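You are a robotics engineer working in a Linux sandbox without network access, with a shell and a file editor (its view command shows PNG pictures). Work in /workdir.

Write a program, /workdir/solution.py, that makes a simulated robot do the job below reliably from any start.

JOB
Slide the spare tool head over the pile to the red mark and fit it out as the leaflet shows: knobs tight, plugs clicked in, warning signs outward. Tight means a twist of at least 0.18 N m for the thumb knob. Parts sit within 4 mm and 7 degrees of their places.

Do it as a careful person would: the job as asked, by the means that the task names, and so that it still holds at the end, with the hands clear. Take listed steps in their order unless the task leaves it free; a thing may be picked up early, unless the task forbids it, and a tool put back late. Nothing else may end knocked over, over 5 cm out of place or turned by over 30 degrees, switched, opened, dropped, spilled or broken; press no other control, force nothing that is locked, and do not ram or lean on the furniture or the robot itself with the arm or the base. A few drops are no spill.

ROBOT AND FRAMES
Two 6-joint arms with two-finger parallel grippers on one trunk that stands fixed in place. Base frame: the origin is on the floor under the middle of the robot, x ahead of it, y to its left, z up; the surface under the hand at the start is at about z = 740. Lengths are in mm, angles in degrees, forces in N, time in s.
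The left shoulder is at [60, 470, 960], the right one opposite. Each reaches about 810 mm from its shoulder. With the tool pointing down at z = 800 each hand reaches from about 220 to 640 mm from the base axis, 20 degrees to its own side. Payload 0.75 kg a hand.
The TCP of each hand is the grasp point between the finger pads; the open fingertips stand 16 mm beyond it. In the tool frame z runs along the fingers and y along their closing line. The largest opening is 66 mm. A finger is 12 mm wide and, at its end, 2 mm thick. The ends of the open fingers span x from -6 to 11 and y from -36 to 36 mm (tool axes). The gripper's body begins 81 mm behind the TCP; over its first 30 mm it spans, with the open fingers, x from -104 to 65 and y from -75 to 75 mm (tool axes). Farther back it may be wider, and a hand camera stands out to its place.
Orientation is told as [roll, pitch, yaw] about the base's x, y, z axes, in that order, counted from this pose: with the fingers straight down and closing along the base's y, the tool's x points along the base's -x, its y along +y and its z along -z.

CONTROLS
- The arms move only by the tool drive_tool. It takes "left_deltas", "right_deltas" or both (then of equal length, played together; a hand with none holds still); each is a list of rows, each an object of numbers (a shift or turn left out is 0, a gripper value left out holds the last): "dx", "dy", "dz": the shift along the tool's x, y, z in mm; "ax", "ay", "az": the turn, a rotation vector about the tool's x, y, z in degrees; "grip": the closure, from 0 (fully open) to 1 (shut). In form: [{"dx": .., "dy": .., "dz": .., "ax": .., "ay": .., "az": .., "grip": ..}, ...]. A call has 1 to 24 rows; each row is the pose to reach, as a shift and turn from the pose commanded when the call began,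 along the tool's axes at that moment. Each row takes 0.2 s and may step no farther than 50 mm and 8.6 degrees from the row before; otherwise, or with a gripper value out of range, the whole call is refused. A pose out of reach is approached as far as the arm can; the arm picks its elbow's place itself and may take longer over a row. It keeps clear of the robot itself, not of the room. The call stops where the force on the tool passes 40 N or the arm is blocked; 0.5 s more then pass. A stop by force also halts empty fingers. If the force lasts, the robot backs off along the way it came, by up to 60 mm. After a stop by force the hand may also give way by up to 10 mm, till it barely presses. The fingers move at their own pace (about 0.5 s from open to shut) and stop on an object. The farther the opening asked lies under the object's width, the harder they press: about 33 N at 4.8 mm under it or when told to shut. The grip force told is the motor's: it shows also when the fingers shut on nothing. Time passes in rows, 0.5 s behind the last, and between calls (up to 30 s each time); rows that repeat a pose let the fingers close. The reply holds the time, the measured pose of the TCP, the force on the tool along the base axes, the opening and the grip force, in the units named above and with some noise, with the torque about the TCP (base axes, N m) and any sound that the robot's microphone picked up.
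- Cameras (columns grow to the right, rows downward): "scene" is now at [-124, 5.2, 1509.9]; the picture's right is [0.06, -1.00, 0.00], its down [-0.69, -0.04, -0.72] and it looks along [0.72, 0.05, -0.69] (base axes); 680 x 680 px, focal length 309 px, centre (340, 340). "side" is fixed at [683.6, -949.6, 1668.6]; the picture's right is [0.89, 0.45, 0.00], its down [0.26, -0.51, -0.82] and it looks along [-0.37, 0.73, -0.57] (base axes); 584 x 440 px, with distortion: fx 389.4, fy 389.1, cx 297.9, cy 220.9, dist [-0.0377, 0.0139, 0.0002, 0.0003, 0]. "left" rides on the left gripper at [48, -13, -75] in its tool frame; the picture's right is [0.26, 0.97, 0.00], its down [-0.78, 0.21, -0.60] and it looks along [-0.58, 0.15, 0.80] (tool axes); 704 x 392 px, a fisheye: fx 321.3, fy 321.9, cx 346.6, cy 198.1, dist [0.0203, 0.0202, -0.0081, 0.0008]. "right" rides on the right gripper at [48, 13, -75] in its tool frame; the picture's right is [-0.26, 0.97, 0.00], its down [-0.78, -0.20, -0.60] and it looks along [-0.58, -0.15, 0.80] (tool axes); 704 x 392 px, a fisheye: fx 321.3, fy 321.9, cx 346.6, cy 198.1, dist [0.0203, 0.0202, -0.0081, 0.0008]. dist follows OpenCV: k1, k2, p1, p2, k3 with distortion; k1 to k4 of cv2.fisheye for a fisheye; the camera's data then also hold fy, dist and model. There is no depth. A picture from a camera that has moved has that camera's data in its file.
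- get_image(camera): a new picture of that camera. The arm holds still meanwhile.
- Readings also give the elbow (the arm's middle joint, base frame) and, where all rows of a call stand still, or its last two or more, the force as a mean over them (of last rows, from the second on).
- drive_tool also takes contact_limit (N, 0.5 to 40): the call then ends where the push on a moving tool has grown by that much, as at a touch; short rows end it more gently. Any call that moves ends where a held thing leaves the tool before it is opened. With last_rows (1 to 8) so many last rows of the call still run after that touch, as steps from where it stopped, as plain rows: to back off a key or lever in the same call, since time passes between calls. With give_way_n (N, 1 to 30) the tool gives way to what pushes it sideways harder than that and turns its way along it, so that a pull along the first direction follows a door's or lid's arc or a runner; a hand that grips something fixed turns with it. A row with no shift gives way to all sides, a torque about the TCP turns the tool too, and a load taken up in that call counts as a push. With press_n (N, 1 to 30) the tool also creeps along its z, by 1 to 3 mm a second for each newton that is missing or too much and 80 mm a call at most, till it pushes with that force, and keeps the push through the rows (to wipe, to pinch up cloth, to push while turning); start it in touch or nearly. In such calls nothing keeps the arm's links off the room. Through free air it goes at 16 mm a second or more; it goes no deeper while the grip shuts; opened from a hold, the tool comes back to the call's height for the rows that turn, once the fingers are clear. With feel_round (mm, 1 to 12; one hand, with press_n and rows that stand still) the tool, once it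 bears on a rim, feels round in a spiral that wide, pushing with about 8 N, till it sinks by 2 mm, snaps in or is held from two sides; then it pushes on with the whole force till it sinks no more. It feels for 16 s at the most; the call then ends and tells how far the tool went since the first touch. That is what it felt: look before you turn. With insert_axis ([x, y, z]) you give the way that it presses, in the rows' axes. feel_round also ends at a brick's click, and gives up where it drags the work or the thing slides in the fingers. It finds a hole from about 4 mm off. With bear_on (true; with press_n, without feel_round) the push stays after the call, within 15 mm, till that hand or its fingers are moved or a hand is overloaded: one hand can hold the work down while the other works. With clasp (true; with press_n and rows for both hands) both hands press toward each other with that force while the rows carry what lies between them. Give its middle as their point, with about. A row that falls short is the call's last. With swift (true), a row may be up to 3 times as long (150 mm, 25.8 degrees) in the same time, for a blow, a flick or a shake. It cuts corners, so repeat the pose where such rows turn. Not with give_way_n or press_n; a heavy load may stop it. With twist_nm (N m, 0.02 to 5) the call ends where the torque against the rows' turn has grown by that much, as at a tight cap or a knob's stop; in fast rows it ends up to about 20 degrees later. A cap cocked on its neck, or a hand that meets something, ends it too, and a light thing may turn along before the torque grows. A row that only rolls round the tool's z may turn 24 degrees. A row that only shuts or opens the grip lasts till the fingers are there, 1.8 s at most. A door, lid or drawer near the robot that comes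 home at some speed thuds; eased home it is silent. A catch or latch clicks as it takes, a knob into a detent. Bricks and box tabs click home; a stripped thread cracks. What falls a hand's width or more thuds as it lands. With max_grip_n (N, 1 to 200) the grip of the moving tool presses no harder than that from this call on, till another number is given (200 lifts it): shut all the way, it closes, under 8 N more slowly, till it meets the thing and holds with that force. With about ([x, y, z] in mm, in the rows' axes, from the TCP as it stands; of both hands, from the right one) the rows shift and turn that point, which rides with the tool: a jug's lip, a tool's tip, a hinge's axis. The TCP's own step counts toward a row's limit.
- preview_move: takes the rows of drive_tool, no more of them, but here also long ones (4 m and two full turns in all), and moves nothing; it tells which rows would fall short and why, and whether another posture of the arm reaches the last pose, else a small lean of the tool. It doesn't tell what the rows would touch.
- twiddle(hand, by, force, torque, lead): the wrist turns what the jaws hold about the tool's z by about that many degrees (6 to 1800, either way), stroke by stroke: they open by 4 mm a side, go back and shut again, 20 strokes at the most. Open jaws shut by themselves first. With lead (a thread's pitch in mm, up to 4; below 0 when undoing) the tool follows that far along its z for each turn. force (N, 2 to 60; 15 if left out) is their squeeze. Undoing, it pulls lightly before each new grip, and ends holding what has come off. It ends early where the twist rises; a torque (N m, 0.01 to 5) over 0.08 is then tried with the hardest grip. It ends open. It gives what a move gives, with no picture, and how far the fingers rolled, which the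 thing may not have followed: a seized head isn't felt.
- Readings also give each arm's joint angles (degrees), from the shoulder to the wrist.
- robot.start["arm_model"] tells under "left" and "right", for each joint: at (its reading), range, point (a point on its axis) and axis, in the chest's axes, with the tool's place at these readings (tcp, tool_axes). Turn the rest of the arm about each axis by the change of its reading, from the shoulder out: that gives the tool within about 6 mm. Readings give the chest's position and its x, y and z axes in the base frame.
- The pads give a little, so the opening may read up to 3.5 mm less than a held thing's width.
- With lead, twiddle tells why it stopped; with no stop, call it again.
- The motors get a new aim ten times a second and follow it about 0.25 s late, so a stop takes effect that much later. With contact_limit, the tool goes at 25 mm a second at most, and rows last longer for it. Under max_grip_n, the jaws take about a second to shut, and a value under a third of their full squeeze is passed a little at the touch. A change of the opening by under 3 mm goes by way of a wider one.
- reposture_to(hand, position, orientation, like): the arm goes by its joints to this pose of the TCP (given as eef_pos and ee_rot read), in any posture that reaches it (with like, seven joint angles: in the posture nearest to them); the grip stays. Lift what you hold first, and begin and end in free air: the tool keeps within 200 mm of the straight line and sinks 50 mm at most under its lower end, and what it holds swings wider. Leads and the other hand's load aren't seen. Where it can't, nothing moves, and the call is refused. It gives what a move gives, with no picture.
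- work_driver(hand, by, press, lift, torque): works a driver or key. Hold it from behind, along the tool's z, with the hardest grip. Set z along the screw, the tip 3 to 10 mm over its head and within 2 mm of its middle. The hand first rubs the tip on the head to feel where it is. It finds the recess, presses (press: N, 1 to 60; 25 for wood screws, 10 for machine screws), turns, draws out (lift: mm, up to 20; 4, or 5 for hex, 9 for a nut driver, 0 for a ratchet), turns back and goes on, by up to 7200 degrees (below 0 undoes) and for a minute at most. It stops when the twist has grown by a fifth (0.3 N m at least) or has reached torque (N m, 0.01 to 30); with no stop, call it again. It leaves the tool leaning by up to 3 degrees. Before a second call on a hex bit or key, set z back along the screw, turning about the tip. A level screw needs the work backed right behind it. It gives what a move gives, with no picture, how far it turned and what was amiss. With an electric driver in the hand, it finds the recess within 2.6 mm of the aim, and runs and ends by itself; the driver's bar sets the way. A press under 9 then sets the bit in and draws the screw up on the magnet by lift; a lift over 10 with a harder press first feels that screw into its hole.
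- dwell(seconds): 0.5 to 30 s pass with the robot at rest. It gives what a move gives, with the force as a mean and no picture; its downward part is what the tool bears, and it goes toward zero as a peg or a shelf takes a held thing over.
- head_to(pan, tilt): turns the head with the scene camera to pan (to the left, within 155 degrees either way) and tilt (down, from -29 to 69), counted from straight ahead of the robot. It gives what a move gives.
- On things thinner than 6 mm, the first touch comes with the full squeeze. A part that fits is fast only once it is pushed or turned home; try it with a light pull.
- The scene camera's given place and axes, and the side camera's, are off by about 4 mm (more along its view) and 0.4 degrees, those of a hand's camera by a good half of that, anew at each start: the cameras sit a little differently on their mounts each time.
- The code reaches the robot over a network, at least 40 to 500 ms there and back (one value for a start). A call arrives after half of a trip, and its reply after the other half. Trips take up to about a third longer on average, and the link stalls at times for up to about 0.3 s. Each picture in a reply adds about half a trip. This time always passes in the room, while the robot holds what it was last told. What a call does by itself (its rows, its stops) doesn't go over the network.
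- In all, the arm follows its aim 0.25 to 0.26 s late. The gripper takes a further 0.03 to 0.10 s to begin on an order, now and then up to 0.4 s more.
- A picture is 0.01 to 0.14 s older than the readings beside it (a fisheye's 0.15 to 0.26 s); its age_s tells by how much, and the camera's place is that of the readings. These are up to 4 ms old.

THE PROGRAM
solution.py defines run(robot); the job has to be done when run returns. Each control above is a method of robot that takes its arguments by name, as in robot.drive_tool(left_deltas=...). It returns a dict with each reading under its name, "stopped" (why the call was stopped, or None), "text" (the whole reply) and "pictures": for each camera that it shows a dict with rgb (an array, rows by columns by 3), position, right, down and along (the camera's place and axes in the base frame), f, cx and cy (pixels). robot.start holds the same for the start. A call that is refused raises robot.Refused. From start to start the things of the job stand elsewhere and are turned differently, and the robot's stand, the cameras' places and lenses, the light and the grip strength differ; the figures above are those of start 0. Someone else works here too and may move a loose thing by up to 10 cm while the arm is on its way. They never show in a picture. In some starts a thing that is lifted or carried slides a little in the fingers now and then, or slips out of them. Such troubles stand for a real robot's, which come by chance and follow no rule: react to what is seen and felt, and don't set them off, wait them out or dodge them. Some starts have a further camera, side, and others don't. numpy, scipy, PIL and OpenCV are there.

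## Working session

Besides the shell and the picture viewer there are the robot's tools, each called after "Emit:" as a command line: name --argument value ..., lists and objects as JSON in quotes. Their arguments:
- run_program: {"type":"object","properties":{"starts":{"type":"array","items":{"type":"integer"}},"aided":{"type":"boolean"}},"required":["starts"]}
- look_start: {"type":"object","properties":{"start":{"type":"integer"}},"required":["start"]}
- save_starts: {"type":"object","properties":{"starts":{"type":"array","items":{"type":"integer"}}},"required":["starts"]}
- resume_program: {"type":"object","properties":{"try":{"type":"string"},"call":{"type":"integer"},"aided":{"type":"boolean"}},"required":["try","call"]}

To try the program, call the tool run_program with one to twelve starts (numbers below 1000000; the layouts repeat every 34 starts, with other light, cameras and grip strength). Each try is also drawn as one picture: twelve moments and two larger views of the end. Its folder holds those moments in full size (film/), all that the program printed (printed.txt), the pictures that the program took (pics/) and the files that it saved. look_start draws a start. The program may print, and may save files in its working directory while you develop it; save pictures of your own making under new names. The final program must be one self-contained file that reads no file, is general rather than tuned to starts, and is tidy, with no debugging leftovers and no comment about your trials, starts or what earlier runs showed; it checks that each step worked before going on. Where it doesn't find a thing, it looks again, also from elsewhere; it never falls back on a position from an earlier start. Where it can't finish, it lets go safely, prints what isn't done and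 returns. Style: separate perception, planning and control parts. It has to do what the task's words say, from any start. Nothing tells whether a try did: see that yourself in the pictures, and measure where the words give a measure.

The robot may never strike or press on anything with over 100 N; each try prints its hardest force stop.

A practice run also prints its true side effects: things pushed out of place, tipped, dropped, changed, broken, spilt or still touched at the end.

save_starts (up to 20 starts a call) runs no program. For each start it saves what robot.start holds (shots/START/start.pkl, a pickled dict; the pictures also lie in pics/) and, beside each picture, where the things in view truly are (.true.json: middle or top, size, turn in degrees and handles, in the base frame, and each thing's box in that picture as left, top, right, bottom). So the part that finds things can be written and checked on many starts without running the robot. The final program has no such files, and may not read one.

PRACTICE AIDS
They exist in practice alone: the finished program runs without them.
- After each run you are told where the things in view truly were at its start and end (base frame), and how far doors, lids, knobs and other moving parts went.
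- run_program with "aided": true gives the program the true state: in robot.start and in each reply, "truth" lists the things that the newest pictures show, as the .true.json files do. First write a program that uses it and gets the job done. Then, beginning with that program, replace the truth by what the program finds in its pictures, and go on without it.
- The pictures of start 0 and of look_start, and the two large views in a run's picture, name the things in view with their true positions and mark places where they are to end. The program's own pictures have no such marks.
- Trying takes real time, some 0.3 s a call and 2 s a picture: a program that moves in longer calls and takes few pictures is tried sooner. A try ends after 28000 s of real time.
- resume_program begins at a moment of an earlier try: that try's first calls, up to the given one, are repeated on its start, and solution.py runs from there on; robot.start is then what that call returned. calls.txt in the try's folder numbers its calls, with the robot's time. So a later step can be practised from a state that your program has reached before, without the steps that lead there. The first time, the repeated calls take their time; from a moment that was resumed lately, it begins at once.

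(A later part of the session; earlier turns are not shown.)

```bash
cd /workdir; awk '/^== vv/{f=1} /^== bn/{f=0} f' runs/049_start40/log.txt | cut -c1-160 | head -120; cat src/24_parts.py
```

```text
== vv 0 left 1 g 32 33/115 50/-20 cost 9.5 t 871.3
   [102] pre [-1.9 -0.3 -0.6 -2.2 0.7 -3.1] 0.51 104 cam (0.69, 179)
   [103] pre [0.2 -0.7 0.8 -2.2 0.5 0.9] 0.71 126 cam (0.55, 105)
   squeeze 5 23.3
   grip left 22.4 30.6 [-6.8, 1.9, 9.6]
   [104] held [-5.9 -0.5 -6.2 0.1 2.9 0.9] 0.6 81 cam 0.6 w 22.4
   [105] held [0.7 -0.0 -0.4 -0.4 0.1 0.6] 0.09 110 cam 0.6 w 22.4
   [106] held [-6.0 0.1 -5.4 2.2 2.3 -2.0] 0.29 82 cam 0.6 w 22.4
   [107] held [0.3 -0.1 0.9 0.3 8.9 -0.4] 0.83 82 cam 0.61 w 22.3
   [108] held [-0.5 0.3 0.9 -0.2 -0.6 -0.6] 0.81 75 cam 0.7 w 22.3
   settle [0.0 0.0 22.4] [0.3 0.2 0.2]
   settle [0.0 0.0 22.4] [-0.2 0.2 -0.6]
   tip to [0.0 0.0 14.4] [3.0 -0.0 20.8] [-9.1, 15.6, 7.2]
   [109] held [0.1 -0.0 -0.0 0.1 1.2 -0.2] 0.81 64 cam 0.65 w 22.3
   tip to [0.0 0.0 23.4] [0.5 -0.5 22.0] [0.1, 3.5, -6.7]
   tip to [0.0 0.0 30.4] [0.2 -1.0 30.2] [9.6, -17.3, -5.9]
   [110] held [0.2 -0.1 -0.2 0.1 1.4 0.2] 0.78 75 cam 0.66 w 22.3
   [111] held [-0.1 0.1 0.1 -0.1 -1.2 -0.1] 0.85 75 cam 0.71 w 22.3
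   [112] held [0.1 0.0 -0.2 0.1 1.2 -0.4] 0.73 75 cam 0.71 w 22.3
   [113] held [-0.2 -0.0 0.2 -0.1 -2.1 0.4] 0.84 72 cam 0.69 w 22.3
   [114] held [0.0 -0.0 -0.0 0.0 0.9 -0.1] 0.81 75 cam 0.69 w 22.3
   settle [0.0 0.0 22.4] [-1.0 -0.1 -0.5]
   settle [0.0 0.0 22.4] [0.4 -0.0 0.6]
   tip to [0.0 0.0 14.4] [1.4 -0.7 20.1] [1.8, -2.6, 7.3]
   [115] held [-0.1 0.0 0.0 -0.0 -0.5 0.1] 0.79 62 cam 0.61 w 22.3
   tip to [0.0 0.0 23.4] [0.0 1.0 19.0] [-0.7, 2.7, -6.4]
   tip to [1.0 0.0 30.4] [0.1 0.1 31.8] [-0.5, -1.9, -7.8]
   [116] held [-0.1 0.1 0.1 -0.1 -0.4 -0.1] 0.81 72 cam 0.7 w 22.3
   settle [1.0 0.0 22.4] [1.1 0.6 1.4]
   settle [1.0 0.0 22.4] [-0.3 -0.4 0.3]
   tip to [1.0 0.0 14.4] [0.7 -1.9 19.0] [-0.1, -2.1, 5.4]
   [117] held [0.2 -0.1 -0.3 0.1 1.1 -0.0] 0.77 57 cam 0.66 w 22.3
   tip to [1.0 0.0 23.4] [1.2 -0.1 20.0] [-1.5, 0.8, -6.6]
   tip to [0.5 0.9 30.4] [1.0 2.0 30.8] [10.6, -15.4, -7.6]
   [118] held [-0.2 0.1 0.2 -0.1 -0.8 -0.2] 0.81 74 cam 0.69 w 22.3
   settle [0.5 0.9 22.4] [0.3 -0.6 1.1]
   settle [0.5 0.9 22.4] [-0.1 0.2 0.3]
   tip to [0.5 0.9 14.4] [1.4 -0.9 19.5] [-8.9, 15.0, 4.9]
   [119] held [0.1 -0.1 -0.1 0.0 0.3 0.2] 0.8 63 cam 0.65 w 22.3
   tip to [0.5 0.9 23.4] [-0.5 1.0 23.7] [-1.3, 1.6, -7.2]
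   tip to [-0.5 0.9 30.4] [-0.7 0.2 30.5] [-0.2, 1.4, -7.3]
   [120] held [-0.0 0.0 0.1 -0.1 -0.8 0.0] 0.83 72 cam 0.67 w 22.3
   settle [-0.5 0.9 22.4] [-0.3 0.3 -1.3]
   settle [-0.5 0.9 22.4] [-0.2 -0.0 -0.3]
   tip to [-0.5 0.9 14.4] [-0.1 -1.0 17.8] [-9.5, 16.0, 5.1]
   [121] held [0.1 -0.0 -0.2 0.0 -0.3 0.1] 0.81 61 cam 0.62 w 22.3
   tip to [-0.5 0.9 23.4] [-1.7 0.8 25.4] [8.9, -16.7, -6.1]
   tip to [-1.0 0.0 30.4] [-2.3 0.2 32.1] [-0.5, 2.1, -7.0]
   [122] held [0.2 -0.0 0.2 0.2 -1.6 -0.2] 0.83 80 cam 0.69 w 22.3
   [123] held [0.0 0.1 0.0 0.0 0.7 -0.2] 0.85 79 cam 0.65 w 22.3
   settle [-1.0 0.0 22.4] [-0.3 -0.5 0.5]
   settle [-1.0 0.0 22.4] [0.5 -0.7 1.2]
   tip to [-1.0 0.0 14.4] [-0.6 -0.8 16.8] [-1.5, 0.3, 6.9]
   [124] held [0.0 -0.1 -0.2 -0.0 -0.3 0.4] 0.81 64 cam 0.66 w 22.3
   tip to [-1.0 0.0 23.4] [-2.3 0.9 16.5] [9.4, -14.9, -8.5]
   tip to [-0.5 -0.9 30.4] [-1.0 -2.4 33.5] [-0.8, 1.7, -6.8]
   [125] held [0.1 0.1 0.3 0.1 -2.4 -0.3] 0.84 76 cam 0.63 w 22.3
   [126] held [-0.0 -0.0 0.0 -0.1 -0.8 0.2] 0.84 73 cam 0.64 w 22.3
   settle [-0.5 -0.9 22.4] [-1.3 -1.3 0.1]
   settle [-0.5 -0.9 22.4] [-0.1 -0.2 0.2]
   tip to [-0.5 -0.9 14.4] [1.6 0.5 18.8] [0.2, -2.9, 7.0]
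   [127] held [0.1 -0.0 -0.2 0.0 -0.1 0.0] 0.84 67 cam 0.65 w 22.3
   tip to [-0.5 -0.9 23.4] [-1.4 2.4 20.3] [-0.7, 1.8, -7.0]
   tip to [0.5 -0.9 30.4] [1.2 0.2 28.6] [-1.0, 1.6, -7.6]
   [128] held [-0.1 0.1 0.4 0.0 1.1 -0.4] 0.82 75 cam 0.65 w 22.3
   settle [0.5 -0.9 22.4] [-0.9 -1.3 0.5]
   settle [0.5 -0.9 22.4] [0.3 0.0 0.3]
   tip to [0.5 -0.9 14.4] [2.9 -0.6 19.7] [-1.6, 2.5, 8.0]
   [129] held [0.1 -0.1 -0.3 0.0 -1.1 0.4] 0.83 67 cam 0.67 w 22.3
   tip to [0.5 -0.9 23.4] [0.9 -0.6 21.6] [-0.6, 2.2, -6.2]
   tip to [2.0 0.0 30.4] [2.7 -0.5 30.1] [-1.2, 1.4, -6.9]
   [130] held [-0.0 0.0 0.2 0.0 1.3 -0.2] 0.84 76 cam 0.62 w 22.3
   [131] held [-0.0 0.0 -0.0 -0.1 -1.1 -0.0] 0.86 73 cam 0.65 w 22.3
   settle [2.0 0.0 22.4] [0.0 0.0 0.8]
   settle [2.0 0.0 22.4] [-1.4 -0.2 -1.5]
   tip to [2.0 0.0 14.4] [3.3 -1.8 21.1] [-8.1, 15.6, 6.5]
   [132] held [0.1 -0.1 -0.2 0.0 -0.2 0.2] 0.83 67 cam 0.67 w 22.3
   tip to [2.0 0.0 23.4] [1.8 -0.3 21.8] [-1.0, 1.0, -6.3]
   tip to [1.5 1.3 30.4] [1.7 1.9 30.5] [9.1, -17.9, -6.1]
   [133] held [0.0 0.0 -0.0 0.1 1.0 -0.2] 0.86 74 cam 0.62 w 22.3
   settle [1.5 1.3 22.4] [0.0 0.2 -0.6]
   settle [1.5 1.3 22.4] [-0.0 0.5 -0.7]
   tip to [1.5 1.3 14.4] [4.0 -0.7 20.5] [-9.9, 16.1, 5.9]
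   [134] held [-0.0 -0.0 0.1 -0.1 -1.1 0.2] 0.81 66 cam 0.68 w 22.3
   tip to [1.5 1.3 23.4] [2.8 2.7 21.7] [-1.0, 1.1, -6.1]
   tip to [0.3 2.0 30.4] [-0.3 3.6 29.8] [10.0, -16.9, -6.7]
   [135] held [0.0 0.0 -0.1 0.0 0.7 -0.1] 0.88 74 cam 0.65 w 22.3
   settle [0.3 2.0 22.4] [-0.5 0.5 0.4]
   settle [0.3 2.0 22.4] [-0.4 -0.4 0.0]
   tip to [0.3 2.0 14.4] [2.5 1.4 20.2] [-0.9, -2.0, 8.3]
   [136] held [-0.2 0.0 0.3 -0.1 -0.5 -0.0] 0.86 67 cam 0.65 w 22.3
   tip to [0.3 2.0 23.4] [0.4 1.6 20.3] [-0.9, 2.5, -6.9]
   tip to [-1.0 1.7 30.4] [-0.5 4.1 29.5] [10.4, -16.5, -6.4]
   [137] held [0.1 -0.0 -0.3 0.1 0.5 0.0] 0.88 74 cam 0.67 w 22.3
   settle [-1.0 1.7 22.4] [0.8 0.7 -0.3]
   settle [-1.0 1.7 22.4] [-0.5 0.5 -1.0]
   tip to [-1.0 1.7 14.4] [-0.7 -0.2 18.0] [-8.0, 13.8, 3.3]
   [138] held [-0.1 0.1 0.2 0.0 0.6 -0.4] 0.85 65 cam 0.66 w 22.3
   tip to [-1.0 1.7 23.4] [-2.0 -0.2 25.0] [9.8, -17.3, -5.8]
   tip to [-1.9 0.7 30.4] [-2.7 1.1 30.2] [9.2, -16.6, -6.6]
   [139] held [0.0 -0.1 -0.1 -0.0 -0.4 0.4] 0.85 74 cam 0.63 w 22.3
   settle [-1.9 0.7 22.4] [-1.5 1.2 -2.0]
   settle [-1.9 0.7 22.4] [-0.7 0.1 -0.4]
   tip to [-1.9 0.7 14.4] [-1.2 0.1 15.0] [-8.9, 12.4, 4.4]
   [140] held [-0.2 0.1 0.2 -0.1 -0.3 -0.2] 0.85 56 cam 0.7 w 22.3
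   tip to [-0.8 0.0 0.1] [0.4 -0.7 7.1] [-0.2, -2.7, 8.8]
   tip to [-0.8 0.0 0.0] [0.7 -0.9 6.6] [-0.8, -0.4, 8.4]
   press -6.0 [4.7, -5.6, 7.7] [34.6 -65.6 132.5]
   press -12.0 [8.5, -13.4, 11.2] [34.1 -64.6 130.1]
   ! left 1025.0 ['heard: snap']
   press -18.0 [2.0, -2.6, 20.5] [34.0 -61.8 128.2]
   TRUTH forwarding sucker [  -4. -114.   88.] 0
   TRUTH sheet separator [ -71. -126.   68.] 0
   TRUTH lifting sucker [ -4. -64.  88.] 0
   TRUTH forwarding sucker [-2. 34. 87.] 0
   TRUTH sheet separator [-71.  45.  68.] 0
   TRUTH thumb knob [ -53. -127.  117.] 0
   TRUTH thumb knob [-52.  45. 117.] 0
   TRUTH vacuum valve [ 52. -71. 112.] 1
   HEAD moved 4.0 to -36.5


class Kind:
    """A sort of part. Its frame has the origin at its foot and z along its upright axis."""

    def __init__(self, name, body, seats, entry, grasps, folds, tint=None, bulk=(0, 0, 0), sides=((1, 0, 0),),
                 short=0.0, relay=3.0, tip=0.0, over=11.0, lead_in=0.0, slant=0.0, clicks=False, slots=(), frail=(),
                 held_body=None, span=0.0, bite=0.0):
        self.name, self.body, self.skin = name, body, body.skin(5.0)
        self.held_body = held_body or body      # with the edges that tell most as it is seen between the fingers
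        self.tint, self.bulk = tint, vec(*bulk)         # its colour, and the point where most of that is
        self.rests = [np.eye(4)] + [self._lying(vec(*side)) for side in sides]
        self.seats = [pose(seat) for seat in seats]     # its places on the head
        self.entry = entry          # height over its place at which it is just clear
        self.high = entry + over    # the height at which it is brought
        self.tip = tip * UP         # the point that meets the hole or the stud
        self.toes = self.tip + vec((0, -span, 0), (0, span, 0))     # the ends of the edge that has to go in
        self.lead_in = vec(-lead_in, 0, 0)      # where it comes down before its place, and is looked at
        self.slant = nudged(np.eye(4), vec(0, 0, 0, 0, slant, 0), self.tip)     # as it is held on its way in
        self.short = short          # height over its place at which it may be let go
        self.bite = bite            # height over its place at which it stands till it is pressed or turned home
        self.clicks = clicks
        self.slots = [pose(slot) for slot in slots]     # where the rack holds it
        self.relay = relay          # the cost of standing it on the table on its way
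        self.topples = relay == np.inf      # it is passed from hand to hand instead, or laid flat
        self.grasps, self.sites, self.widths, self.costs = map(np.array, zip(*grasps, *frail))
        self.frail = np.arange(len(self.grasps)) >= len(grasps)     # grasps that seldom hold a part that lies
        self.symmetries = np.array([pose(rotation=rot_z(360 * i / folds)) for i in range(folds)])
        self.round = folds > 2
        self.height = body.corners[:, 2].max()
        self.middle = body.middle

    def _lying(self, side):
        """Its pose on a table when it has fallen toward one side."""
        planes = ConvexHull(self.body.skin(2.0)).equations
        facing = planes[planes[:, :3] @ side > 0.1]
        reach = -(facing[:, :3] @ self.skin.mean(0) + facing[:, 3]) / (facing[:, :3] @ side)
        *normal, offset = facing[reach.argmin()]
        return pose(-offset * UP, aligning(vec(*normal), -UP))


def pinches(site, width, azimuth=0, leans=range(-60, 141, 10), best=20, back=0.0, cost=0.0):
    """Grasps of a site on a part, as (tool pose, site, width, cost). back draws the hand back along its fingers."""
    grasps = []
    for lean in leans:
        axes = leaning(azimuth, lean)
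        price = cost + back / 4 + abs(lean - best) / 40 + (abs(best) < 45) * (max(0, lean - 45) / 15 + (lean < 0))
        grasps.append((pose(site - axes @ (PINCH + back * UP), axes), site, width, price))
    return grasps


def top_pinches(height, top, width, cost=0.0, **options):
    """Grasps of a part's top end: a deep one, and for want of room some with the fingertips alone."""
    return [grasp for z, back, more in ((height, 0, 0), (height, 5, 0), (top - 4, 3.5, 1), (top - 3, 5.5, 2))
            for grasp in pinches(z * UP, width, back=back, cost=cost + more, **options)]


def end_pinches(length):
    """Grasps from end to end of a part that lies, good only for laying it down elsewhere."""
    site = length / 2 * UP
    return [(pose(site - axes @ (PINCH + back * UP), axes), site, length, 8 + back / 4)
            for axes in (turn((90, 0, 0)), turn((-90, 0, 0))) for back in (0, 4)]


# Colours against the table's, as log ratios (lightness, red, yellow): the mean and the spread.
BLACK, DARK = vec((-1.1, 0, -0.13), (0.3, 0.12, 0.2)), vec((-0.7, -0.07, -0.27), (0.3, 0.12, 0.15))
BRASS, YELLOW = vec((-0.55, 0.17, 0.52), (0.25, 0.09, 0.2)), vec((-0.1, 0.04, 0.9), (0.3, 0.1, 0.35))
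BLUE, PALE = vec((-0.45, -0.32, -0.72), (0.35, 0.17, 0.27)), vec((-0.2, -0.05, -0.22), (0.3, 0.08, 0.1))


def pair(x, y, z):
    return [(x, -y, z), (x, y, z)]


def make_sucker(name, cup, shank, flange, grip, colours, tint, place):
    shell, band, rubber = colours
    body = Body(2.0).lathe([
        (cup, 0, rubber), (cup, 0.9, rubber), (4, 5.7, "brass"), (4, 12.5, shell),
        (shank - 4.25, 12.5, shell), (shank, 17.6, shell), (shank, 46.8, shell), (flange, 46.8, shell),
        (flange, 49.9, shell), (flange - 0.75, 50.6, shell), (grip, 50.6, shell), (grip, 63.9, band),
        (grip, 69, shell), (grip, 71.6, shell), (grip - 1, 72.9, shell), (4.1, 73.4, "brass")])
    return Kind(name, body, pair(*place, PLATE_TOP - 46.8), 46.8, top_pinches(63, 72.5, 2 * grip), 36,
                tint, (0, 0, 44))


def make_plug(name, stem, radius, spot, colour, tint, places):
    top = stem + 22.4
    body = Body(1.5).lathe([
        (2.6, 0, "bronze"), (3.9, 2.3, "bronze"), (3.9, stem, colour), (radius, stem, colour),
        (radius, top - 1.75, colour), (radius - 1.1, top, colour), (spot, top + 0.35, "dark")])
    grasps = top_pinches(stem + 14, top - 1, 2 * radius) + end_pinches(top)
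    return Kind(name, body, [vec(*place) - stem * UP for place in places], stem, grasps, 36,
                tint, (0, 0, stem + 10), relay=8, clicks=True, bite=4.6)


KNOB_GRIP, KNOB_PITCH, THREAD = vec(0, 0, 22), 1.0, 6.4     # THREAD: its way from first bite to seat


def make_knob():
    body = Body(1.5).lathe([(10, 0, "dark"), (10, 4.2, "dark"), (7.5, 4.2, "dark"), (7.5, 15.2, "dark"),
                            (15, 15.2, "dark"), (15, 25.7, "dark"), (13, 28.3, "lid")])
    grasps = top_pinches(KNOB_GRIP[2], 26.5, 30, best=10) + end_pinches(28.3)
    grasps += pinches(18 * UP, 30, leans=range(120, 181, 10), back=4)
    return Kind("thumb knob", body, pair(-58.1, 86, PLATE_TOP + 3.2), STUD_TOP - PLATE_TOP - 3.2, grasps, 36,
                DARK, (0, 0, 19), [(1, 0, 0), (0, 0, 1)], short=THREAD, bite=THREAD)


def make_separator():
    body = Body(2.5)
    for xs, zs in (((-16.2, 10.9), (65.1, 68.6)), ((-16.2, -13.1), (7.1, 65.1)), ((-44.7, -13.1), (5, 7.1))):
        body.box(xs, (-11.85, 11.85), zs, edges=False)
    body.strip([(10.9, 65.1), (10.9, 68.6), (-16.2, 68.6), (-16.2, 7.1), (-44.7, 7.1), (-44.7, 5),
                (-13.1, 5), (-13.1, 65.1)], 11.85).circle(0, 0, 68.6, 3.9)
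    body.box((-44.3, -9.6), (-13, 13), (0, 5)).lathe([(9.4, 8.6, "dark"), (9.4, 15.8, "dark")], -34, 0)
    body.lines([(-16.3, y, z) for y, z in ((3.1, 22.2), (3.1, 54.8), (-3.1, 54.8), (-3.1, 22.2))], True)
    grasps = pinches(vec(-15, 0, 68), 24, best=25) + pinches(vec(-12, 0, 70), 24, 180, best=0, cost=1)
    for x, azimuth in itertools.product((-14, -4, 5), (0, 180)):
        grasps += pinches(vec(x, 0, 66.5), 24, azimuth, back=4.5, cost=1.5 + (x + 14) / 20)
    for z, azimuth, sense in itertools.product((28, 38), (90, -90), (1, -1)):       # by its web, from the side
        grasps += pinches(vec(-14.65, 0, z), 3.1, azimuth, sense * np.arange(50, 101, 10), 90 * sense, 3)
    by_ends = [grasp for (y, back), azimuth in itertools.product(((0, 0), (0, 4.5), (-7, 4.5), (7, 4.5)), (90, -90))
               for grasp in pinches(vec(-2.6, y, 67), 27, azimuth, range(-60, 71, 10), 20, back, 1.5 + abs(y) / 7)]
    return Kind("sheet separator", body, pair(-58.1, 86, PLATE_TOP - 65.3), STUD_TOP - PLATE_TOP,
                grasps, 1, YELLOW, (-10, 0, 60), [(1, 0, 0), (-1, 0, 0), (0, 1, 0), (0, -1, 0)],
                short=9.5, tip=65.3, over=19, lead_in=14, slant=2.5, frail=by_ends)


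def make_guide():
    body = Body(2.5).box((-8.6, 8.6), (-12.6, 12.6), (52.1, 73.1))
    body.box((-3.75, 3.75), (-9.6, 9.6), (0, 52.1))
    grasps = top_pinches(66, 72, 25.5, cost=3.5) + top_pinches(66, 72, 17.5, azimuth=90)
    return Kind("rear guide", body, pair(-16, 123, PLATE_TOP - 52.1), 52.1, grasps, 2,
                DARK, (0, 0, 61), [(1, 0, 0), (0, 1, 0)], short=4, relay=8, lead_in=24,
                slots=[(5, -310, 0), (5, -400, 0)])


# Points on the guard's front: on its two warning signs, and on the bare plate about them.
SIGNS = vec(*[(-2.1, side * y, z) for side in (1, -1) for y in range(9, 30, 5) for z in (18, 23, 29, 35, 40)])
MARGIN = vec(*[(-2.1, y, z) for y in (-38.5, 0, 38.5) for z in (18, 23, 29, 35, 40)],
             *[(-2.1, y, z) for y in range(-30, 31, 10) for z in (5, 11)])


def make_guard():
    body = Body(3.0).box((-2, 2), (-44.8, 44.8), (0, 47.7))
    for side in (1, -1):
        body.lines([(-2.1, side * y, z) for y, z in ((6, 15.8), (32, 15.8), (32, 43.7), (6, 43.7))], True)
    held_body = copy.deepcopy(body)
    held_body.step = 0.14
    for y, z in itertools.product((-44.8, 44.8), (0, 47.7)):
        held_body.lines([(-1.4, y, z), (1.4, y, z)])
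    grasps = [grasp for azimuth in (90, -90) for y in (0, -20, 20, -35, 35) for grasp in
              pinches(vec(0, y, 43), 4, azimuth, range(-60, 71, 10), cost=abs(y) / 8)]
    for end, z in itertools.product((1, -1), (25, 38)):     # by its ends, for sweeping
        grasps += pinches(vec(0, 42 * end, z), 4, 90 * end, leans=(-35, -45), cost=4)
    for face, azimuth, y, lean in itertools.product((90, -90), (90, -90), (0, -15, 15, -28, 28), (0, 12, 24)):
        site, axes = vec(0, y, 23.85), rot_y(face) @ leaning(azimuth, lean)      # by its edges, when it lies flat
        grasps.append((pose(site - axes @ (PINCH[0], 0, FINGERTIP - 1.2 + lean / 11), axes), site, 47.7,
                       1 + abs(y) / 20 + lean / 8))
    return Kind("sucker guard", body, [(-36, 0, PLATE_TOP)], 13.9, grasps, 1, DARK, (0, 0, 30),
                relay=np.inf, slots=[(75, -355, 0)], held_body=held_body, span=44.8)


SEPARATOR, KNOB, GUIDE, GUARD = make_separator(), make_knob(), make_guide(), make_guard()
GUARD_FLIPS = np.array([nudged(np.eye(4), 180 * twist, GUARD.middle) for twist in np.eye(7, 6, -1)[[0, 6, 4, 5]]])
FORWARDER = make_sucker("forwarding sucker", 12, 12.5, 17, 11.7, ("pale", "green", "green"), PALE, (-8, 74))
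LIFTER = make_sucker("lifting sucker", 9, 9.45, 14, 8.65, ("dark", "dark", "dark"), BLACK, (-10, 24))
VALVE = make_plug("vacuum valve", 19.4, 12.1, 7.4, "blue", BLUE, [(46, -30, CARRIAGE_TOP)])
NOZZLE = make_plug("blower nozzle", 23.7, 8.05, 4.9, "brass", BRASS, pair(-58, 22, PLATE_TOP))

# Things that the hand works on and does not carry: the head's handle, and the front of a fitted separator.
GRIP = Kind("red handle", Body(3).lathe([(12, -15, "red"), (12, 12, "red")]), [], 0,
            pinches(0 * UP, 24, leans=range(-20, 71, 10)), 36)
WEB = Kind("web", SEPARATOR.body, [], 0, pinches(vec(-32, 0, 63), 0, leans=range(20, 61, 10), best=30), 1)
WEB_FLUSH = -15.0           # the x of a separator's front when its web lies against the head's plate

# The leaflet's steps after the slide, in its order.
STEPS = [[SEPARATOR], [KNOB], [LIFTER, FORWARDER], [VALVE, NOZZLE], [GUARD, GUIDE]]
KINDS = sum(STEPS, [])
```

```bash
cd /workdir; cat src/50_planning.py
```

```text
# =============================================================================
# Planning: where the hand can hold a part, and how it gets there
# =============================================================================

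WAY_OUT = 45.0              # how far the open hand backs away from a part
LIFT = 35.0                 # how far a part is first raised
CRUISE = 245.0              # the tool's height on long ways


def clearance(points, things, enough, floor=0.0):
    """Least distance from the points to the table and the things, up to enough."""
    least = min(enough, points[:, 2].min() - floor)
    low, high = points.min(0), points.max(0)
    for body, where in things:
        reach, middle = max(least, 0.0), where[:3, :3] @ body.middle + where[:3, 3]
        if norm(middle - middle.clip(low, high)) > body.radius + reach:
            continue
        local = (points - where[:3, 3]) @ where[:3, :3]
        near = (np.abs(local - body.middle) < body.half + reach).all(1)
        if near.any():
            least = min(least, body.distance(local[near]).min())
    return least


class Stance:
    """The hand at a part: its pose, its opening when shut and when open, and the way it comes and goes."""

    def __init__(self, tool=None, width=0.0, spare=0.0, way_out=None, cost=np.inf):
        self.tool, self.width, self.opening = tool, width, min(width + spare, OPENING)
        self.way_out, self.cost = way_out, cost

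    @property
    def outside(self):
        return shifted(self.tool, self.way_out)


class Planner:
    """Plans for one arm."""

    def __init__(self, side, calibration, bench):
        self.side, self.calibration, self.bench = side, calibration, bench
        self.linkage = calibration.linkage

    def strain(self, tools, most=1.0):
        return self.linkage.strain(self.calibration.flange(tools), most)

    def room(self, tool, opening, things, load=None):
        """Clearance of the fingers with their load, which may graze the table, and of the palm and the forearm."""
        fingers = finger_skins(opening) if load is None else np.vstack([finger_skins(opening), load])
        frames = self.linkage.frames(self.linkage.joints(self.calibration.flange(tool)))
        forearm = apply(self.calibration.stand, np.linspace(frames[3][:3, 3], frames[5][:3, 3], 12))
        things = things + [self.bench.leaflet, (TRUNK, self.bench.base)]
        return (clearance(apply(tool, fingers), things, 12.0, floor=-1.0),
                min(clearance(apply(tool, PALM_SKINS[self.side]), things, 20.0),
                    clearance(forearm, things[:-1], 50.0) - 30))

    def _crowding(self, tools, opening, things):
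        """The cost of coming near things at any of these poses."""
        cost = 0.0
        for tool in tools:
            fingers, palm = self.room(tool, opening, things)
            if fingers < 0.5 or palm < 2:
                return np.inf
            cost = max(cost, max(0, 6 - fingers) / 2 + max(0, 14 - palm) / 4 + max(0, 6 - palm) / 2)
        return cost

    def _brushes(self, tool, opening, way_out, things):
        """Whether the open fingers meet one of the things as they leave."""
        skin = apply(tool, finger_skins(opening))
        return clearance(np.vstack([skin + share * way_out for share in (0, 0.2, 0.4, 0.7)]), things, 2.0, -np.inf) < 1

    def stance(self, tool, width, lift, things, strain, own):
        """The best opening and way out for a hold at this pose, where the part takes up some width.

        own: the part itself, as a list of things, where it may be in the fingers' way.
        """
        best = Stance()
        held = self._crowding([tool, shifted(tool, lift)], width, things)
        for spare, price in ((16, 0.0), (10, 0.4), (6, 1.2)):
            if held + price + strain >= best.cost:
                break
            for k, way in enumerate((unit(UP - tool[:3, 2]), UP, -tool[:3, 2])):
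                tools = np.array([shifted(tool, way * WAY_OUT * share) for share in (0, 0.5, 1)])
                cost = strain + price + 0.05 * k + 0.3 * self.strain(tools[-1])
                if cost + held < best.cost and not (own and self._brushes(tool, width + spare, way * WAY_OUT, own)):
                    cost += max(held, self._crowding(tools, width + spare, things))
                    if cost < best.cost:
                        best = Stance(tool, width, spare, way * WAY_OUT, cost)
        return best

    def _raised(self, tool, height):
        joints = self.linkage.raised(self.calibration.flange(tool), UP * max(0.0, height - tool[2, 3]), 8.0)
        return self.calibration.unflange(self.linkage.tool(joints))

    def gaze(self, target, aside, lean, distance):
        """A pose, well over the work, in which the camera sees a point beside the fingertips."""
        axes = leaning(heading(target - self.calibration.shoulder) + aside, lean)
        eye, along = self.calibration.seen_mount[:3, 3], self.calibration.seen_mount[:3, 2]
        sight = unit(0.6 * along - 0.4 * unit(eye))
        return self._raised(pose(target - axes @ (eye + sight * distance), axes), 200)

    def can_hover(self, tool):
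        return self.strain(tool) < np.inf and min(self.room(tool, OPENING, self.bench.things())) >= 12

    def route(self, start, goal, opening, things, load=None):
        """Poses to pass through, joint by joint, on a clear way to the goal. A load is carried low."""
        def room(tool):
            sag = min(12.0, 0.15 * min(norm(tool[:3, 3] - end[:3, 3]) for end in (start, goal)))
            return min(self.room(shifted(tool, -sag * UP), opening, things, load))

        def least_room(way):
            joints = self.calibration.joints(np.array([start, *way, goal]))
            legs = [np.linspace(a, b, 2 + int(np.abs(b - a).max() / 1.5)) for a, b in zip(joints, joints[1:])]
            return min(room(self.calibration.tool(q)) for q in np.vstack(legs))

        def between(a, b, share):
            first, last = self.calibration.joints(np.array([a, b]))
            return self.calibration.tool(first + share * (last - first))

        ways, low = [], max(start[2, 3], goal[2, 3])
        if norm(goal[:3, 3] - start[:3, 3]) < 150:
            ways += [[]] + [[self._raised(end, CRUISE)] for end in (goal, start) if load is None]
        for height in [low, low + 25, low + 50, low + 80] * (load is not None) + [CRUISE, CRUISE + 60]:
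            up, over = self._raised(start, height), self._raised(goal, height)
            ways += [[between(up, over, share), over] for share in ((0,) if load is None else (0.6, 0.3, 0))]
        for way_out in (-start[:3, 2], unit(UP - start[:3, 2])):
            back = shifted(start, WAY_OUT * way_out)
            if self.strain(back) < np.inf:
                ways.append([back, self._raised(back, CRUISE), self._raised(goal, CRUISE)])
        enough, rooms = min(room(start), room(goal)) - 1.0, []
        for way in ways:
            rooms.append(least_room(way))
            if rooms[-1] >= enough:
                break
        if max(rooms) < min(enough, 0.0) - 1.0:
            raise Trouble(f"the {self.side} hand has no clear way")
        return ways[int(np.argmax(rooms))] + [goal]


def askew_grasps(kind):
    """Each grasp also with the pads askew to the part, which gives way as they shut; and by how much."""
    skews = list(itertools.product((0, -10, 10, -20, 20), (0,) if kind.round else (0, -12, 12)))
    hinges = unit(np.cross(kind.grasps[:, :3, 1], UP) + 1e-3 * kind.grasps[:, :3, 2 if kind.round else 0])
    tools = [[nudged(tool, np.r_[0, 0, 0, tilt * hinge + twist * UP], site) for tilt, twist in skews]
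             for tool, site, hinge in zip(kind.grasps, kind.sites, hinges)]
    return np.array(tools), np.hypot(*np.transpose(skews))


class Station:
    """A part at one pose, and one arm's best stance there for each of its grasps."""

    def __init__(self, planner, part, where, lift, things, askew=False):
        kind = self.kind = part.kind
        self.planner, self.lift, self.things = planner, lift * UP, things
        lying = bool(where[2, 2] < 0.9)
        self.own = [(kind.body, where)] * (lying or kind is SEPARATOR)
        self.costs = kind.costs + 2 * part.mishaps[planner.side] + 25 * kind.frail * lying
        grasps, skews = askew_grasps(kind) if askew else (kind.grasps[:, None], np.zeros(1))
        self.tools = (where @ kind.symmetries @ grasps[:, :, None]).reshape(len(grasps), -1, 4, 4)
        self.skews = np.repeat(skews, len(kind.symmetries))
        flat = self.tools.reshape(-1, 4, 4)
        strains = (planner.strain(flat) + planner.strain(pose(self.lift) @ flat)) / 2
        self.strains = np.where(flat[:, 2, 2] < 0.1, strains, np.inf).reshape(len(grasps), -1) + self.skews / 7
        self.floor = self.strains.min(1)        # per grasp, what a stance costs at the least
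        self._stances = {}

    def stance(self, grasp):
        if grasp not in self._stances:
            best = Stance()
            for i in np.argsort(self.strains[grasp]):
                if self.strains[grasp, i] >= best.cost:
                    break
                width = self.kind.widths[grasp] + 0.22 * self.skews[i]
                stance = self.planner.stance(self.tools[grasp, i], width, self.lift, self.things,
                                             self.strains[grasp, i], self.own)
                best = min(best, stance, key=lambda s: s.cost)
            self._stances[grasp], self.floor[grasp] = best, best.cost
        return self._stances[grasp]


class Transfer:
    """The cheapest way for one of the arms to bring a part from one pose to another.

    takes and puts hold a station for each arm. The cost is inf where there is no way.
    """

    def __init__(self, takes, puts):
        self.cost = np.inf
        self.offer = None           # the transfer by which the other arm holds the part out, if it does
        options = [(take.costs[g] + take.floor[g] + put.floor[g], g, take, put)
                   for take, put in zip(takes, puts) for g in range(len(take.floor))]
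        for floor, g, take, put in sorted(options, key=lambda option: option[0]):
            if floor >= self.cost:
                break
            cost = take.costs[g] + put.stance(g).cost
            if cost + take.floor[g] < self.cost and cost + take.stance(g).cost < self.cost:
                self.side, self.grasp = take.planner.side, g
                self.take, self.put = take.stance(g), put.stance(g)
                self.place = self.put.tool @ inverse(take.kind.grasps[g])
                self.cost = cost + self.take.cost

    @staticmethod
    def floor(takes, puts):
        return min((take.costs + take.floor + put.floor).min() for take, put in zip(takes, puts))


class Hold:
    """A station that has but one grasp and stance."""

    def __init__(self, planner, kind, grasp, stance):
        self.planner, self.kind, self.costs = planner, kind, np.zeros(len(kind.grasps))
        self.floor = np.where(np.arange(len(kind.grasps)) == grasp, stance.cost, np.inf)
        self.stance = lambda _: stance


class Meeting:
    """Plans transfers in which the part may pass from hand to hand, in the air between the arms."""

    PRICE, BACK = 8.0, 100.0        # the cost of passing it; how far the hands come and go along their fingers

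    def __init__(self, planners, part):
        kind, bench = part.kind, planners[0].bench
        self.planners, self.kind, self.things = planners, kind, bench.things(part)
        middle = apply(bench.base, (410, 0, TABLE_TOP + 230))
        turns = Rotation.random(1500, random_state=0).as_matrix()
        self.places = np.array([pose(middle - rotation @ kind.middle, rotation) for rotation in turns])
        self.strains = [np.array([self._strains(planner, grasp) for grasp in kind.grasps]) for planner in planners]
        left, right = self.strains
        self.costs = self.PRICE + np.array([(strains + right).min(1) for strains in left])    # by left and right grasp
        for z, gap in ((5, 24), (-50, 80), (-110, 170)):
            points = kind.grasps[:, :3, 3] + z * kind.grasps[:, :3, 2]
            self.costs[np.linalg.norm(points[:, None] - points, axis=2) < gap] = np.inf
        self._stances = {}

    def _strains(self, planner, grasp):
        """By place, the strain of an arm that comes to the grasp from its own side and not from below."""
        tools, strains = self.places @ grasp, np.full(len(self.places), np.inf)
        apt = (tools[:, 2, 2] < 0.1) & (tools[:, 1, 2] * outward(planner.side) < -0.2)
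        strains[apt] = planner.strain(tools[apt]) + planner.strain(tools[apt] @ pose(-self.BACK * UP)) / 2
        return strains

    def stances(self, grasps):
        """The left and the right hand's stances where they meet with these grasps."""
        if grasps not in self._stances:
            place = self.places[(self.strains[0][grasps[0]] + self.strains[1][grasps[1]]).argmin()]
            left, right = both = [Stance(tool, self.kind.widths[grasp], 18, -self.BACK * tool[:3, 2], 0.0)
                                  for grasp in grasps for tool in [place @ self.kind.grasps[grasp]]]
            skin = apply(left.tool, np.vstack([finger_skins(left.opening), PALM_SKINS["left"]]))
            room = min(clearance(skin, hand_at("right", right.tool, right.opening), 25.0),
                       *[2 * min(planner.room(tool, stance.opening, self.things)) + 1
                         for planner, stance in zip(self.planners, both) for tool in (stance.tool, stance.outside)])
            self.costs[grasps] += (25 - room) / 5 if room > 9 else np.inf
            self._stances[grasps] = both
        return self._stances[grasps]

    def _cheapest(self, takes, arm, costs, passes):
        """The cost and the (arm, grasp) of the holds that end with an arm; costs: what follows, by its grasp."""
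        costs = costs + takes[arm].costs
        if not passes:
            costs = costs + takes[arm].floor
            return costs.min(), [(arm, costs.argmin())]
        pairs = (self.costs if arm else self.costs.T) + costs
        cost, holds = self._cheapest(takes, 1 - arm, pairs.min(1), passes - 1)
        return cost, holds + [(arm, pairs[holds[-1][1]].argmin())]

    def transfer(self, takes, puts):
        """The last of the transfers from one station to the other. Costs are refined till the cheapest holds stay."""
        holds, last = [], None
        while holds != last:
            last, (cost, holds) = holds, min(self._cheapest(takes, arm, puts[arm].floor, passes)
                                             for arm in (0, 1) for passes in range(3))
            if cost == np.inf:
                return Transfer([], [])
            stances = [takes[holds[0][0]].stance(holds[0][1])]
            for giver, taker in zip(holds, holds[1:]):
                both = self.stances(tuple(grasp for _, grasp in sorted((giver, taker))))
                stances += [both[giver[0]], both[taker[0]]]
            stances.append(puts[holds[-1][0]].stance(holds[-1][1]))
        transfer = None
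        for (arm, grasp), take, put in zip(holds, stances[::2], stances[1::2]):
            offer, transfer = transfer, Transfer(*[[Hold(self.planners[arm], self.kind, grasp, stance)]
                                                   for stance in (take, put)])
            transfer.offer, transfer.cost = offer, cost
        return transfer


def transfers_of(planners, part):
    """The function that plans a part's transfers from station to station."""
    passes = part.kind.topples or part.kind is SEPARATOR and not part.upright
    return Meeting(planners, part).transfer if passes else Transfer


def stations(planners, part, where, lift, askew=False):
    things = planners[0].bench.things(part)
    return [Station(planner, part, where, lift, things, askew) for planner in planners]


def free_spots(bench, part, lying=False):
    """Clear places on the table, before the robot, where the part can be stood, or laid."""
    kind, things = part.kind, bench.things(part)
    if lying:
        options = kind.rests[1:], (-145, -175), range(-320, 321, 80), range(0, 360, 45)
    else:
        yaws = () if kind.topples else (0,) if kind.round else (0, -40, 40, -90, 90)
        options = kind.rests[:1], (-125, -150, -175), range(-320, 321, 40), yaws
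    for rest, x, y, yaw in itertools.product(*options):
        spot = pose(rotation=rot_z(yaw)) @ rest
        centre = apply(spot, kind.middle * lying)
        spot = shifted(spot, (x - centre[0], apply(bench.base, (400, y, 0))[1] - centre[1], 0))
        if clearance(apply(spot, kind.skin), things, 30.0, floor=-np.inf) >= 30 - 10 * lying:
            yield spot


class Delivery:
    """Plans the transfers that bring a part to a seat, if need be by way of the table."""

    def __init__(self, planners, part):
        self.planners, self.part, self.bench = planners, part, planners[0].bench
        self.start = stations(planners, part, part.pose, LIFT, askew=True)
        self.transfer, self._spots = transfers_of(planners, part), {}

    def spots(self, lying):
        if lying not in self._spots:
            self._spots[lying] = [stations(self.planners, self.part, spot, LIFT)
                                  for spot in free_spots(self.bench, self.part, lying)]
        return self._spots[lying]

    def plan(self, seat):
        """The transfers and their cost, which is inf where there is no way."""
        kind = self.part.kind
        end = stations(self.planners, self.part, shifted(self.bench.seat(kind, seat), kind.short * UP),
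                       kind.high - kind.short)
        transfers, cost = self.upright(end)
        return (transfers, cost) if cost < np.inf else self._laid_down_first(end)

    def upright(self, end, start=None):
        """Straight to the end, or with a stop on the table where the part is stood."""
        start = start or self.start
        best, relay = [self.transfer(start, end)], self.part.kind.relay
        cost = best[0].cost
        if cost > relay + 3:
            def floor(spot):
                return relay + Transfer.floor(start, spot) + Transfer.floor(spot, end)

            for spot in sorted(self.spots(False), key=floor)[:60]:
                if floor(spot) < cost - 0.5:
                    hops = [Transfer(start, spot), Transfer(spot, end)]
                    if relay + hops[0].cost + hops[1].cost < cost:
                        best, cost = hops, relay + hops[0].cost + hops[1].cost
        return best, cost

    def aside(self):
        """The transfer to a free spot on the table; its cost is inf where there is none."""
        spots = sorted(self.spots(not self.part.upright), key=lambda spot: Transfer.floor(self.start, spot))
        return min([Transfer(self.start, spot) for spot in spots[:20] or [[]]], key=lambda transfer: transfer.cost)

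    def _laid_down_first(self, end):
        """For a part that lies badly: it is first laid where it is easier to take."""
        def floor(spot):
            return Transfer.floor(self.start, spot) + min(Transfer.floor(spot, end), 25)

        if any(station.stance(grasp).cost < np.inf for station in self.start for grasp in range(len(station.floor))):
            hops = ((Transfer(self.start, spot), spot) for spot in sorted(self.spots(True), key=floor))
            for hop, spot in itertools.islice(((hop, spot) for hop, spot in hops if hop.cost < np.inf), 12):
                rest, cost = self.upright(end, spot)
                if cost < np.inf:
                    return [hop] + rest, hop.cost + 10 + cost
        return [], np.inf


def plan_rest(planners, side, part, grasp):
    """The transfer that stands, or else lays, a held part on the table; or None."""
    held = [Hold(planner, part.kind, grasp, Stance(cost=0.0 if planner.side == side else np.inf))
            for planner in planners]
    transfer = transfers_of(planners, part)
    for lying, most in ((False, 6), (True, np.inf)):
        best = Transfer([], [])
        spots = free_spots(planners[0].bench, part, lying)
        for spot in sorted(spots, key=lambda spot: norm(spot[:3, 3] - part.middle)):
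            if best.cost > 2.5:
                best = min(best, transfer(held, stations(planners, part, spot, LIFT)), key=lambda option: option.cost)
        if best.cost < most:
            return best
    return None


def plan_step(planners, kind):
    """Share the loose parts of a kind among its free seats: (part, seat, transfers) of the first."""
    bench = planners[0].bench
    parts, seats = bench.loose(kind), bench.free_seats(kind)
    deliveries = [Delivery(planners, part) for part in parts]
    plans = {(delivery.part, seat): delivery.plan(seat) for delivery in deliveries for seat in seats}

    def cost(pairing):
        return min(plans[pairing][1], 1000.0)

    shares = [list(zip(some, order)) for some in itertools.permutations(parts)
              for order in itertools.permutations(seats)]
    first = min(min(shares, key=lambda share: sum(map(cost, share))), key=cost, default=None)
    return (*first, plans[first][0]) if first and cost(first) < 1000 else None


def plan_slide(planners, distance):
    """The arm, and its stance, that can move the head's handle by a distance along y."""
    bench = planners[0].bench
    handle, things = Part(GRIP, bench.head), [thing for thing in bench.things() if thing[0] is not HEAD]
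    ends = [[Station(planner, handle, shifted(bench.head, HANDLE + (0, y, 3)), 5, things) for planner in planners]
            for y in (0, distance)]
    return Transfer(*ends)


def plan_pressing(planners, plug):
    """The arm, and its stance, that can press home a plug that stands in its hole."""
    places = plug.pose, shifted(plug.pose, -plug.kind.bite * UP)
    ends = [stations(planners, plug, where, 0) for where in places]
    for station in ends[0]:
        station.costs = np.where(plug.kind.grasps[:, 2, 2] < -0.45, station.costs, np.inf)
    return Transfer(*ends)


def plan_squaring(planners, separator):
    """The arm, and its stance, that can push a fitted separator's web against the plate."""
    before = stations(planners, Part(WEB, separator.pose), separator.pose, 5)
    return Transfer(before, before)


class Stroke:
    """The longest clockwise sweep that an arm can make about a knob, with its hand at some lean."""

    STEP, OPENING = 8.0, 42.0

    def __init__(self, planner, knob, lean):
        self.side, self.lean = planner.side, lean
        things, grip = planner.bench.things(knob), apply(knob.pose, KNOB_GRIP)
        ahead = heading(grip - planner.calibration.shoulder)

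        def tool(azimuth):
            axes = leaning(ahead + azimuth, lean)
            return pose(grip - axes[:, 2] * PINCH[2], axes)

        def free(azimuth):
            fingers, palm = planner.room(tool(azimuth), self.OPENING, things)
            stretch = planner.linkage.stretch(planner.calibration.flange(tool(azimuth)))
            return planner.strain(tool(azimuth)) < np.inf and stretch < 596 and fingers > 3 and palm > 8

        left, right = (list(itertools.takewhile(free, np.arange(0, end, np.sign(end) * self.STEP)))
                       for end in (155, -155))
        self.tools = np.array([tool(azimuth) for azimuth in left[:0:-1] + right])
        self.sweep = self.STEP * (len(self.tools) - 1)
        self.cost = 360 / self.sweep + lean / 12 if self.sweep > 0 else np.inf


def plan_stroke(planners, knob):
    return min((Stroke(planner, knob, lean) for planner in planners for lean in (0, 12, 18, 24, 32, 40, 48)),
               key=lambda stroke: stroke.cost)


def holding(kind, place, hold, tool):
    """The tool's pose, next to the given one, that puts a held part at a place."""
    if not kind.round:
        return min((place @ symmetry @ inverse(hold) for symmetry in kind.symmetries),
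                   key=lambda option: norm(twist_between(tool, option)[3:]))
    axes = aligning((tool @ hold)[:3, 2], place[:3, 2]) @ tool[:3, :3]
    return pose(place[:3, 3] - axes @ hold[:3, 3], axes)


def centred(hold, kind, grasp):
    """The part's pose in the tool's frame once the shutting fingers have centred it."""
    across = min((symmetry @ kind.grasps[grasp] for symmetry in kind.symmetries),
                 key=lambda tool: norm(turn_vector(hold @ tool)))
    pinch = apply(hold @ across, PINCH)
    twist = np.r_[0, -pinch[1], 0, turn_vector(aligning((hold @ across)[:3, 1], vec(0, 1, 0)))]
    return nudged(hold, twist, pinch)


class Lookouts:
    """The poses from which one arm can overlook the table, and how well each shows each point."""

    def __init__(self, planner, view, points):
        self.planner, self.tools, self.eyes, shown = planner, [], [], []
        bench, mount, view = planner.bench, planner.calibration.seen_mount, copy.copy(view)
        depth = depth_image(view, view.fingers())
        over_table = [(apply(bench.base, (x, y, TABLE_TOP + z)), range(-90, 91, 30), (-25, -5, 15, 35), (0,))
                      for x, y, z in itertools.product(range(270, 790, 85), range(-560, 561, 112), (250, 330))]
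        over_lane = [(vec(x, y, z), (-25, 0, 25), (20, 40, 60), (-120, -80, -40, 40, 80, 120))
                      for x, y, z in itertools.product((100, 135), range(-360, 321, 85), (190, 250))]
        for eye, *turns in over_table + over_lane:
            ahead = heading(eye - planner.calibration.shoulder)
            axes = [leaning(ahead + aside, lean) @ rot_z(roll) for aside, lean, roll in itertools.product(*turns)]
            tools = np.array([pose(eye - rotation @ mount[:3, 3], rotation) for rotation in axes])
            tools = tools[planner.strain(tools) < 2.5]
            if len(tools):
                near = ((520 - np.linalg.norm(points - eye, axis=1)) / 200).clip(0, 1)
                near *= ~hidden(eye, points, bench.fixture(), 2.0)
            for tool in tools:
                view.pose = tool @ mount
                pixels = view.project(points)
                shown.append(near * view.shows(pixels, 25) * (sample(depth, pixels)[:, 0] > 1000))
                self.tools.append(tool)
                self.eyes.append(eye)
        self.shown, self.worth = np.array(shown, np.float32), np.ones(len(shown))

    def best(self, wishes):
        """The number and the merit of the pose that shows most of what is wished for."""
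        merits = self.shown @ wishes * self.worth
        for number in np.argsort(-merits):
            if self.planner.can_hover(self.tools[number]):
                return number, merits[number]
            self.worth[number] = 0
        return 0, 0.0

    def forget(self):
        self.worth[:] = 1

    def used(self, number):
        """Later views had better be from elsewhere."""
        self.worth *= np.clip(np.linalg.norm(self.eyes - self.eyes[number], axis=1) / 200, 0.3, 1)
```

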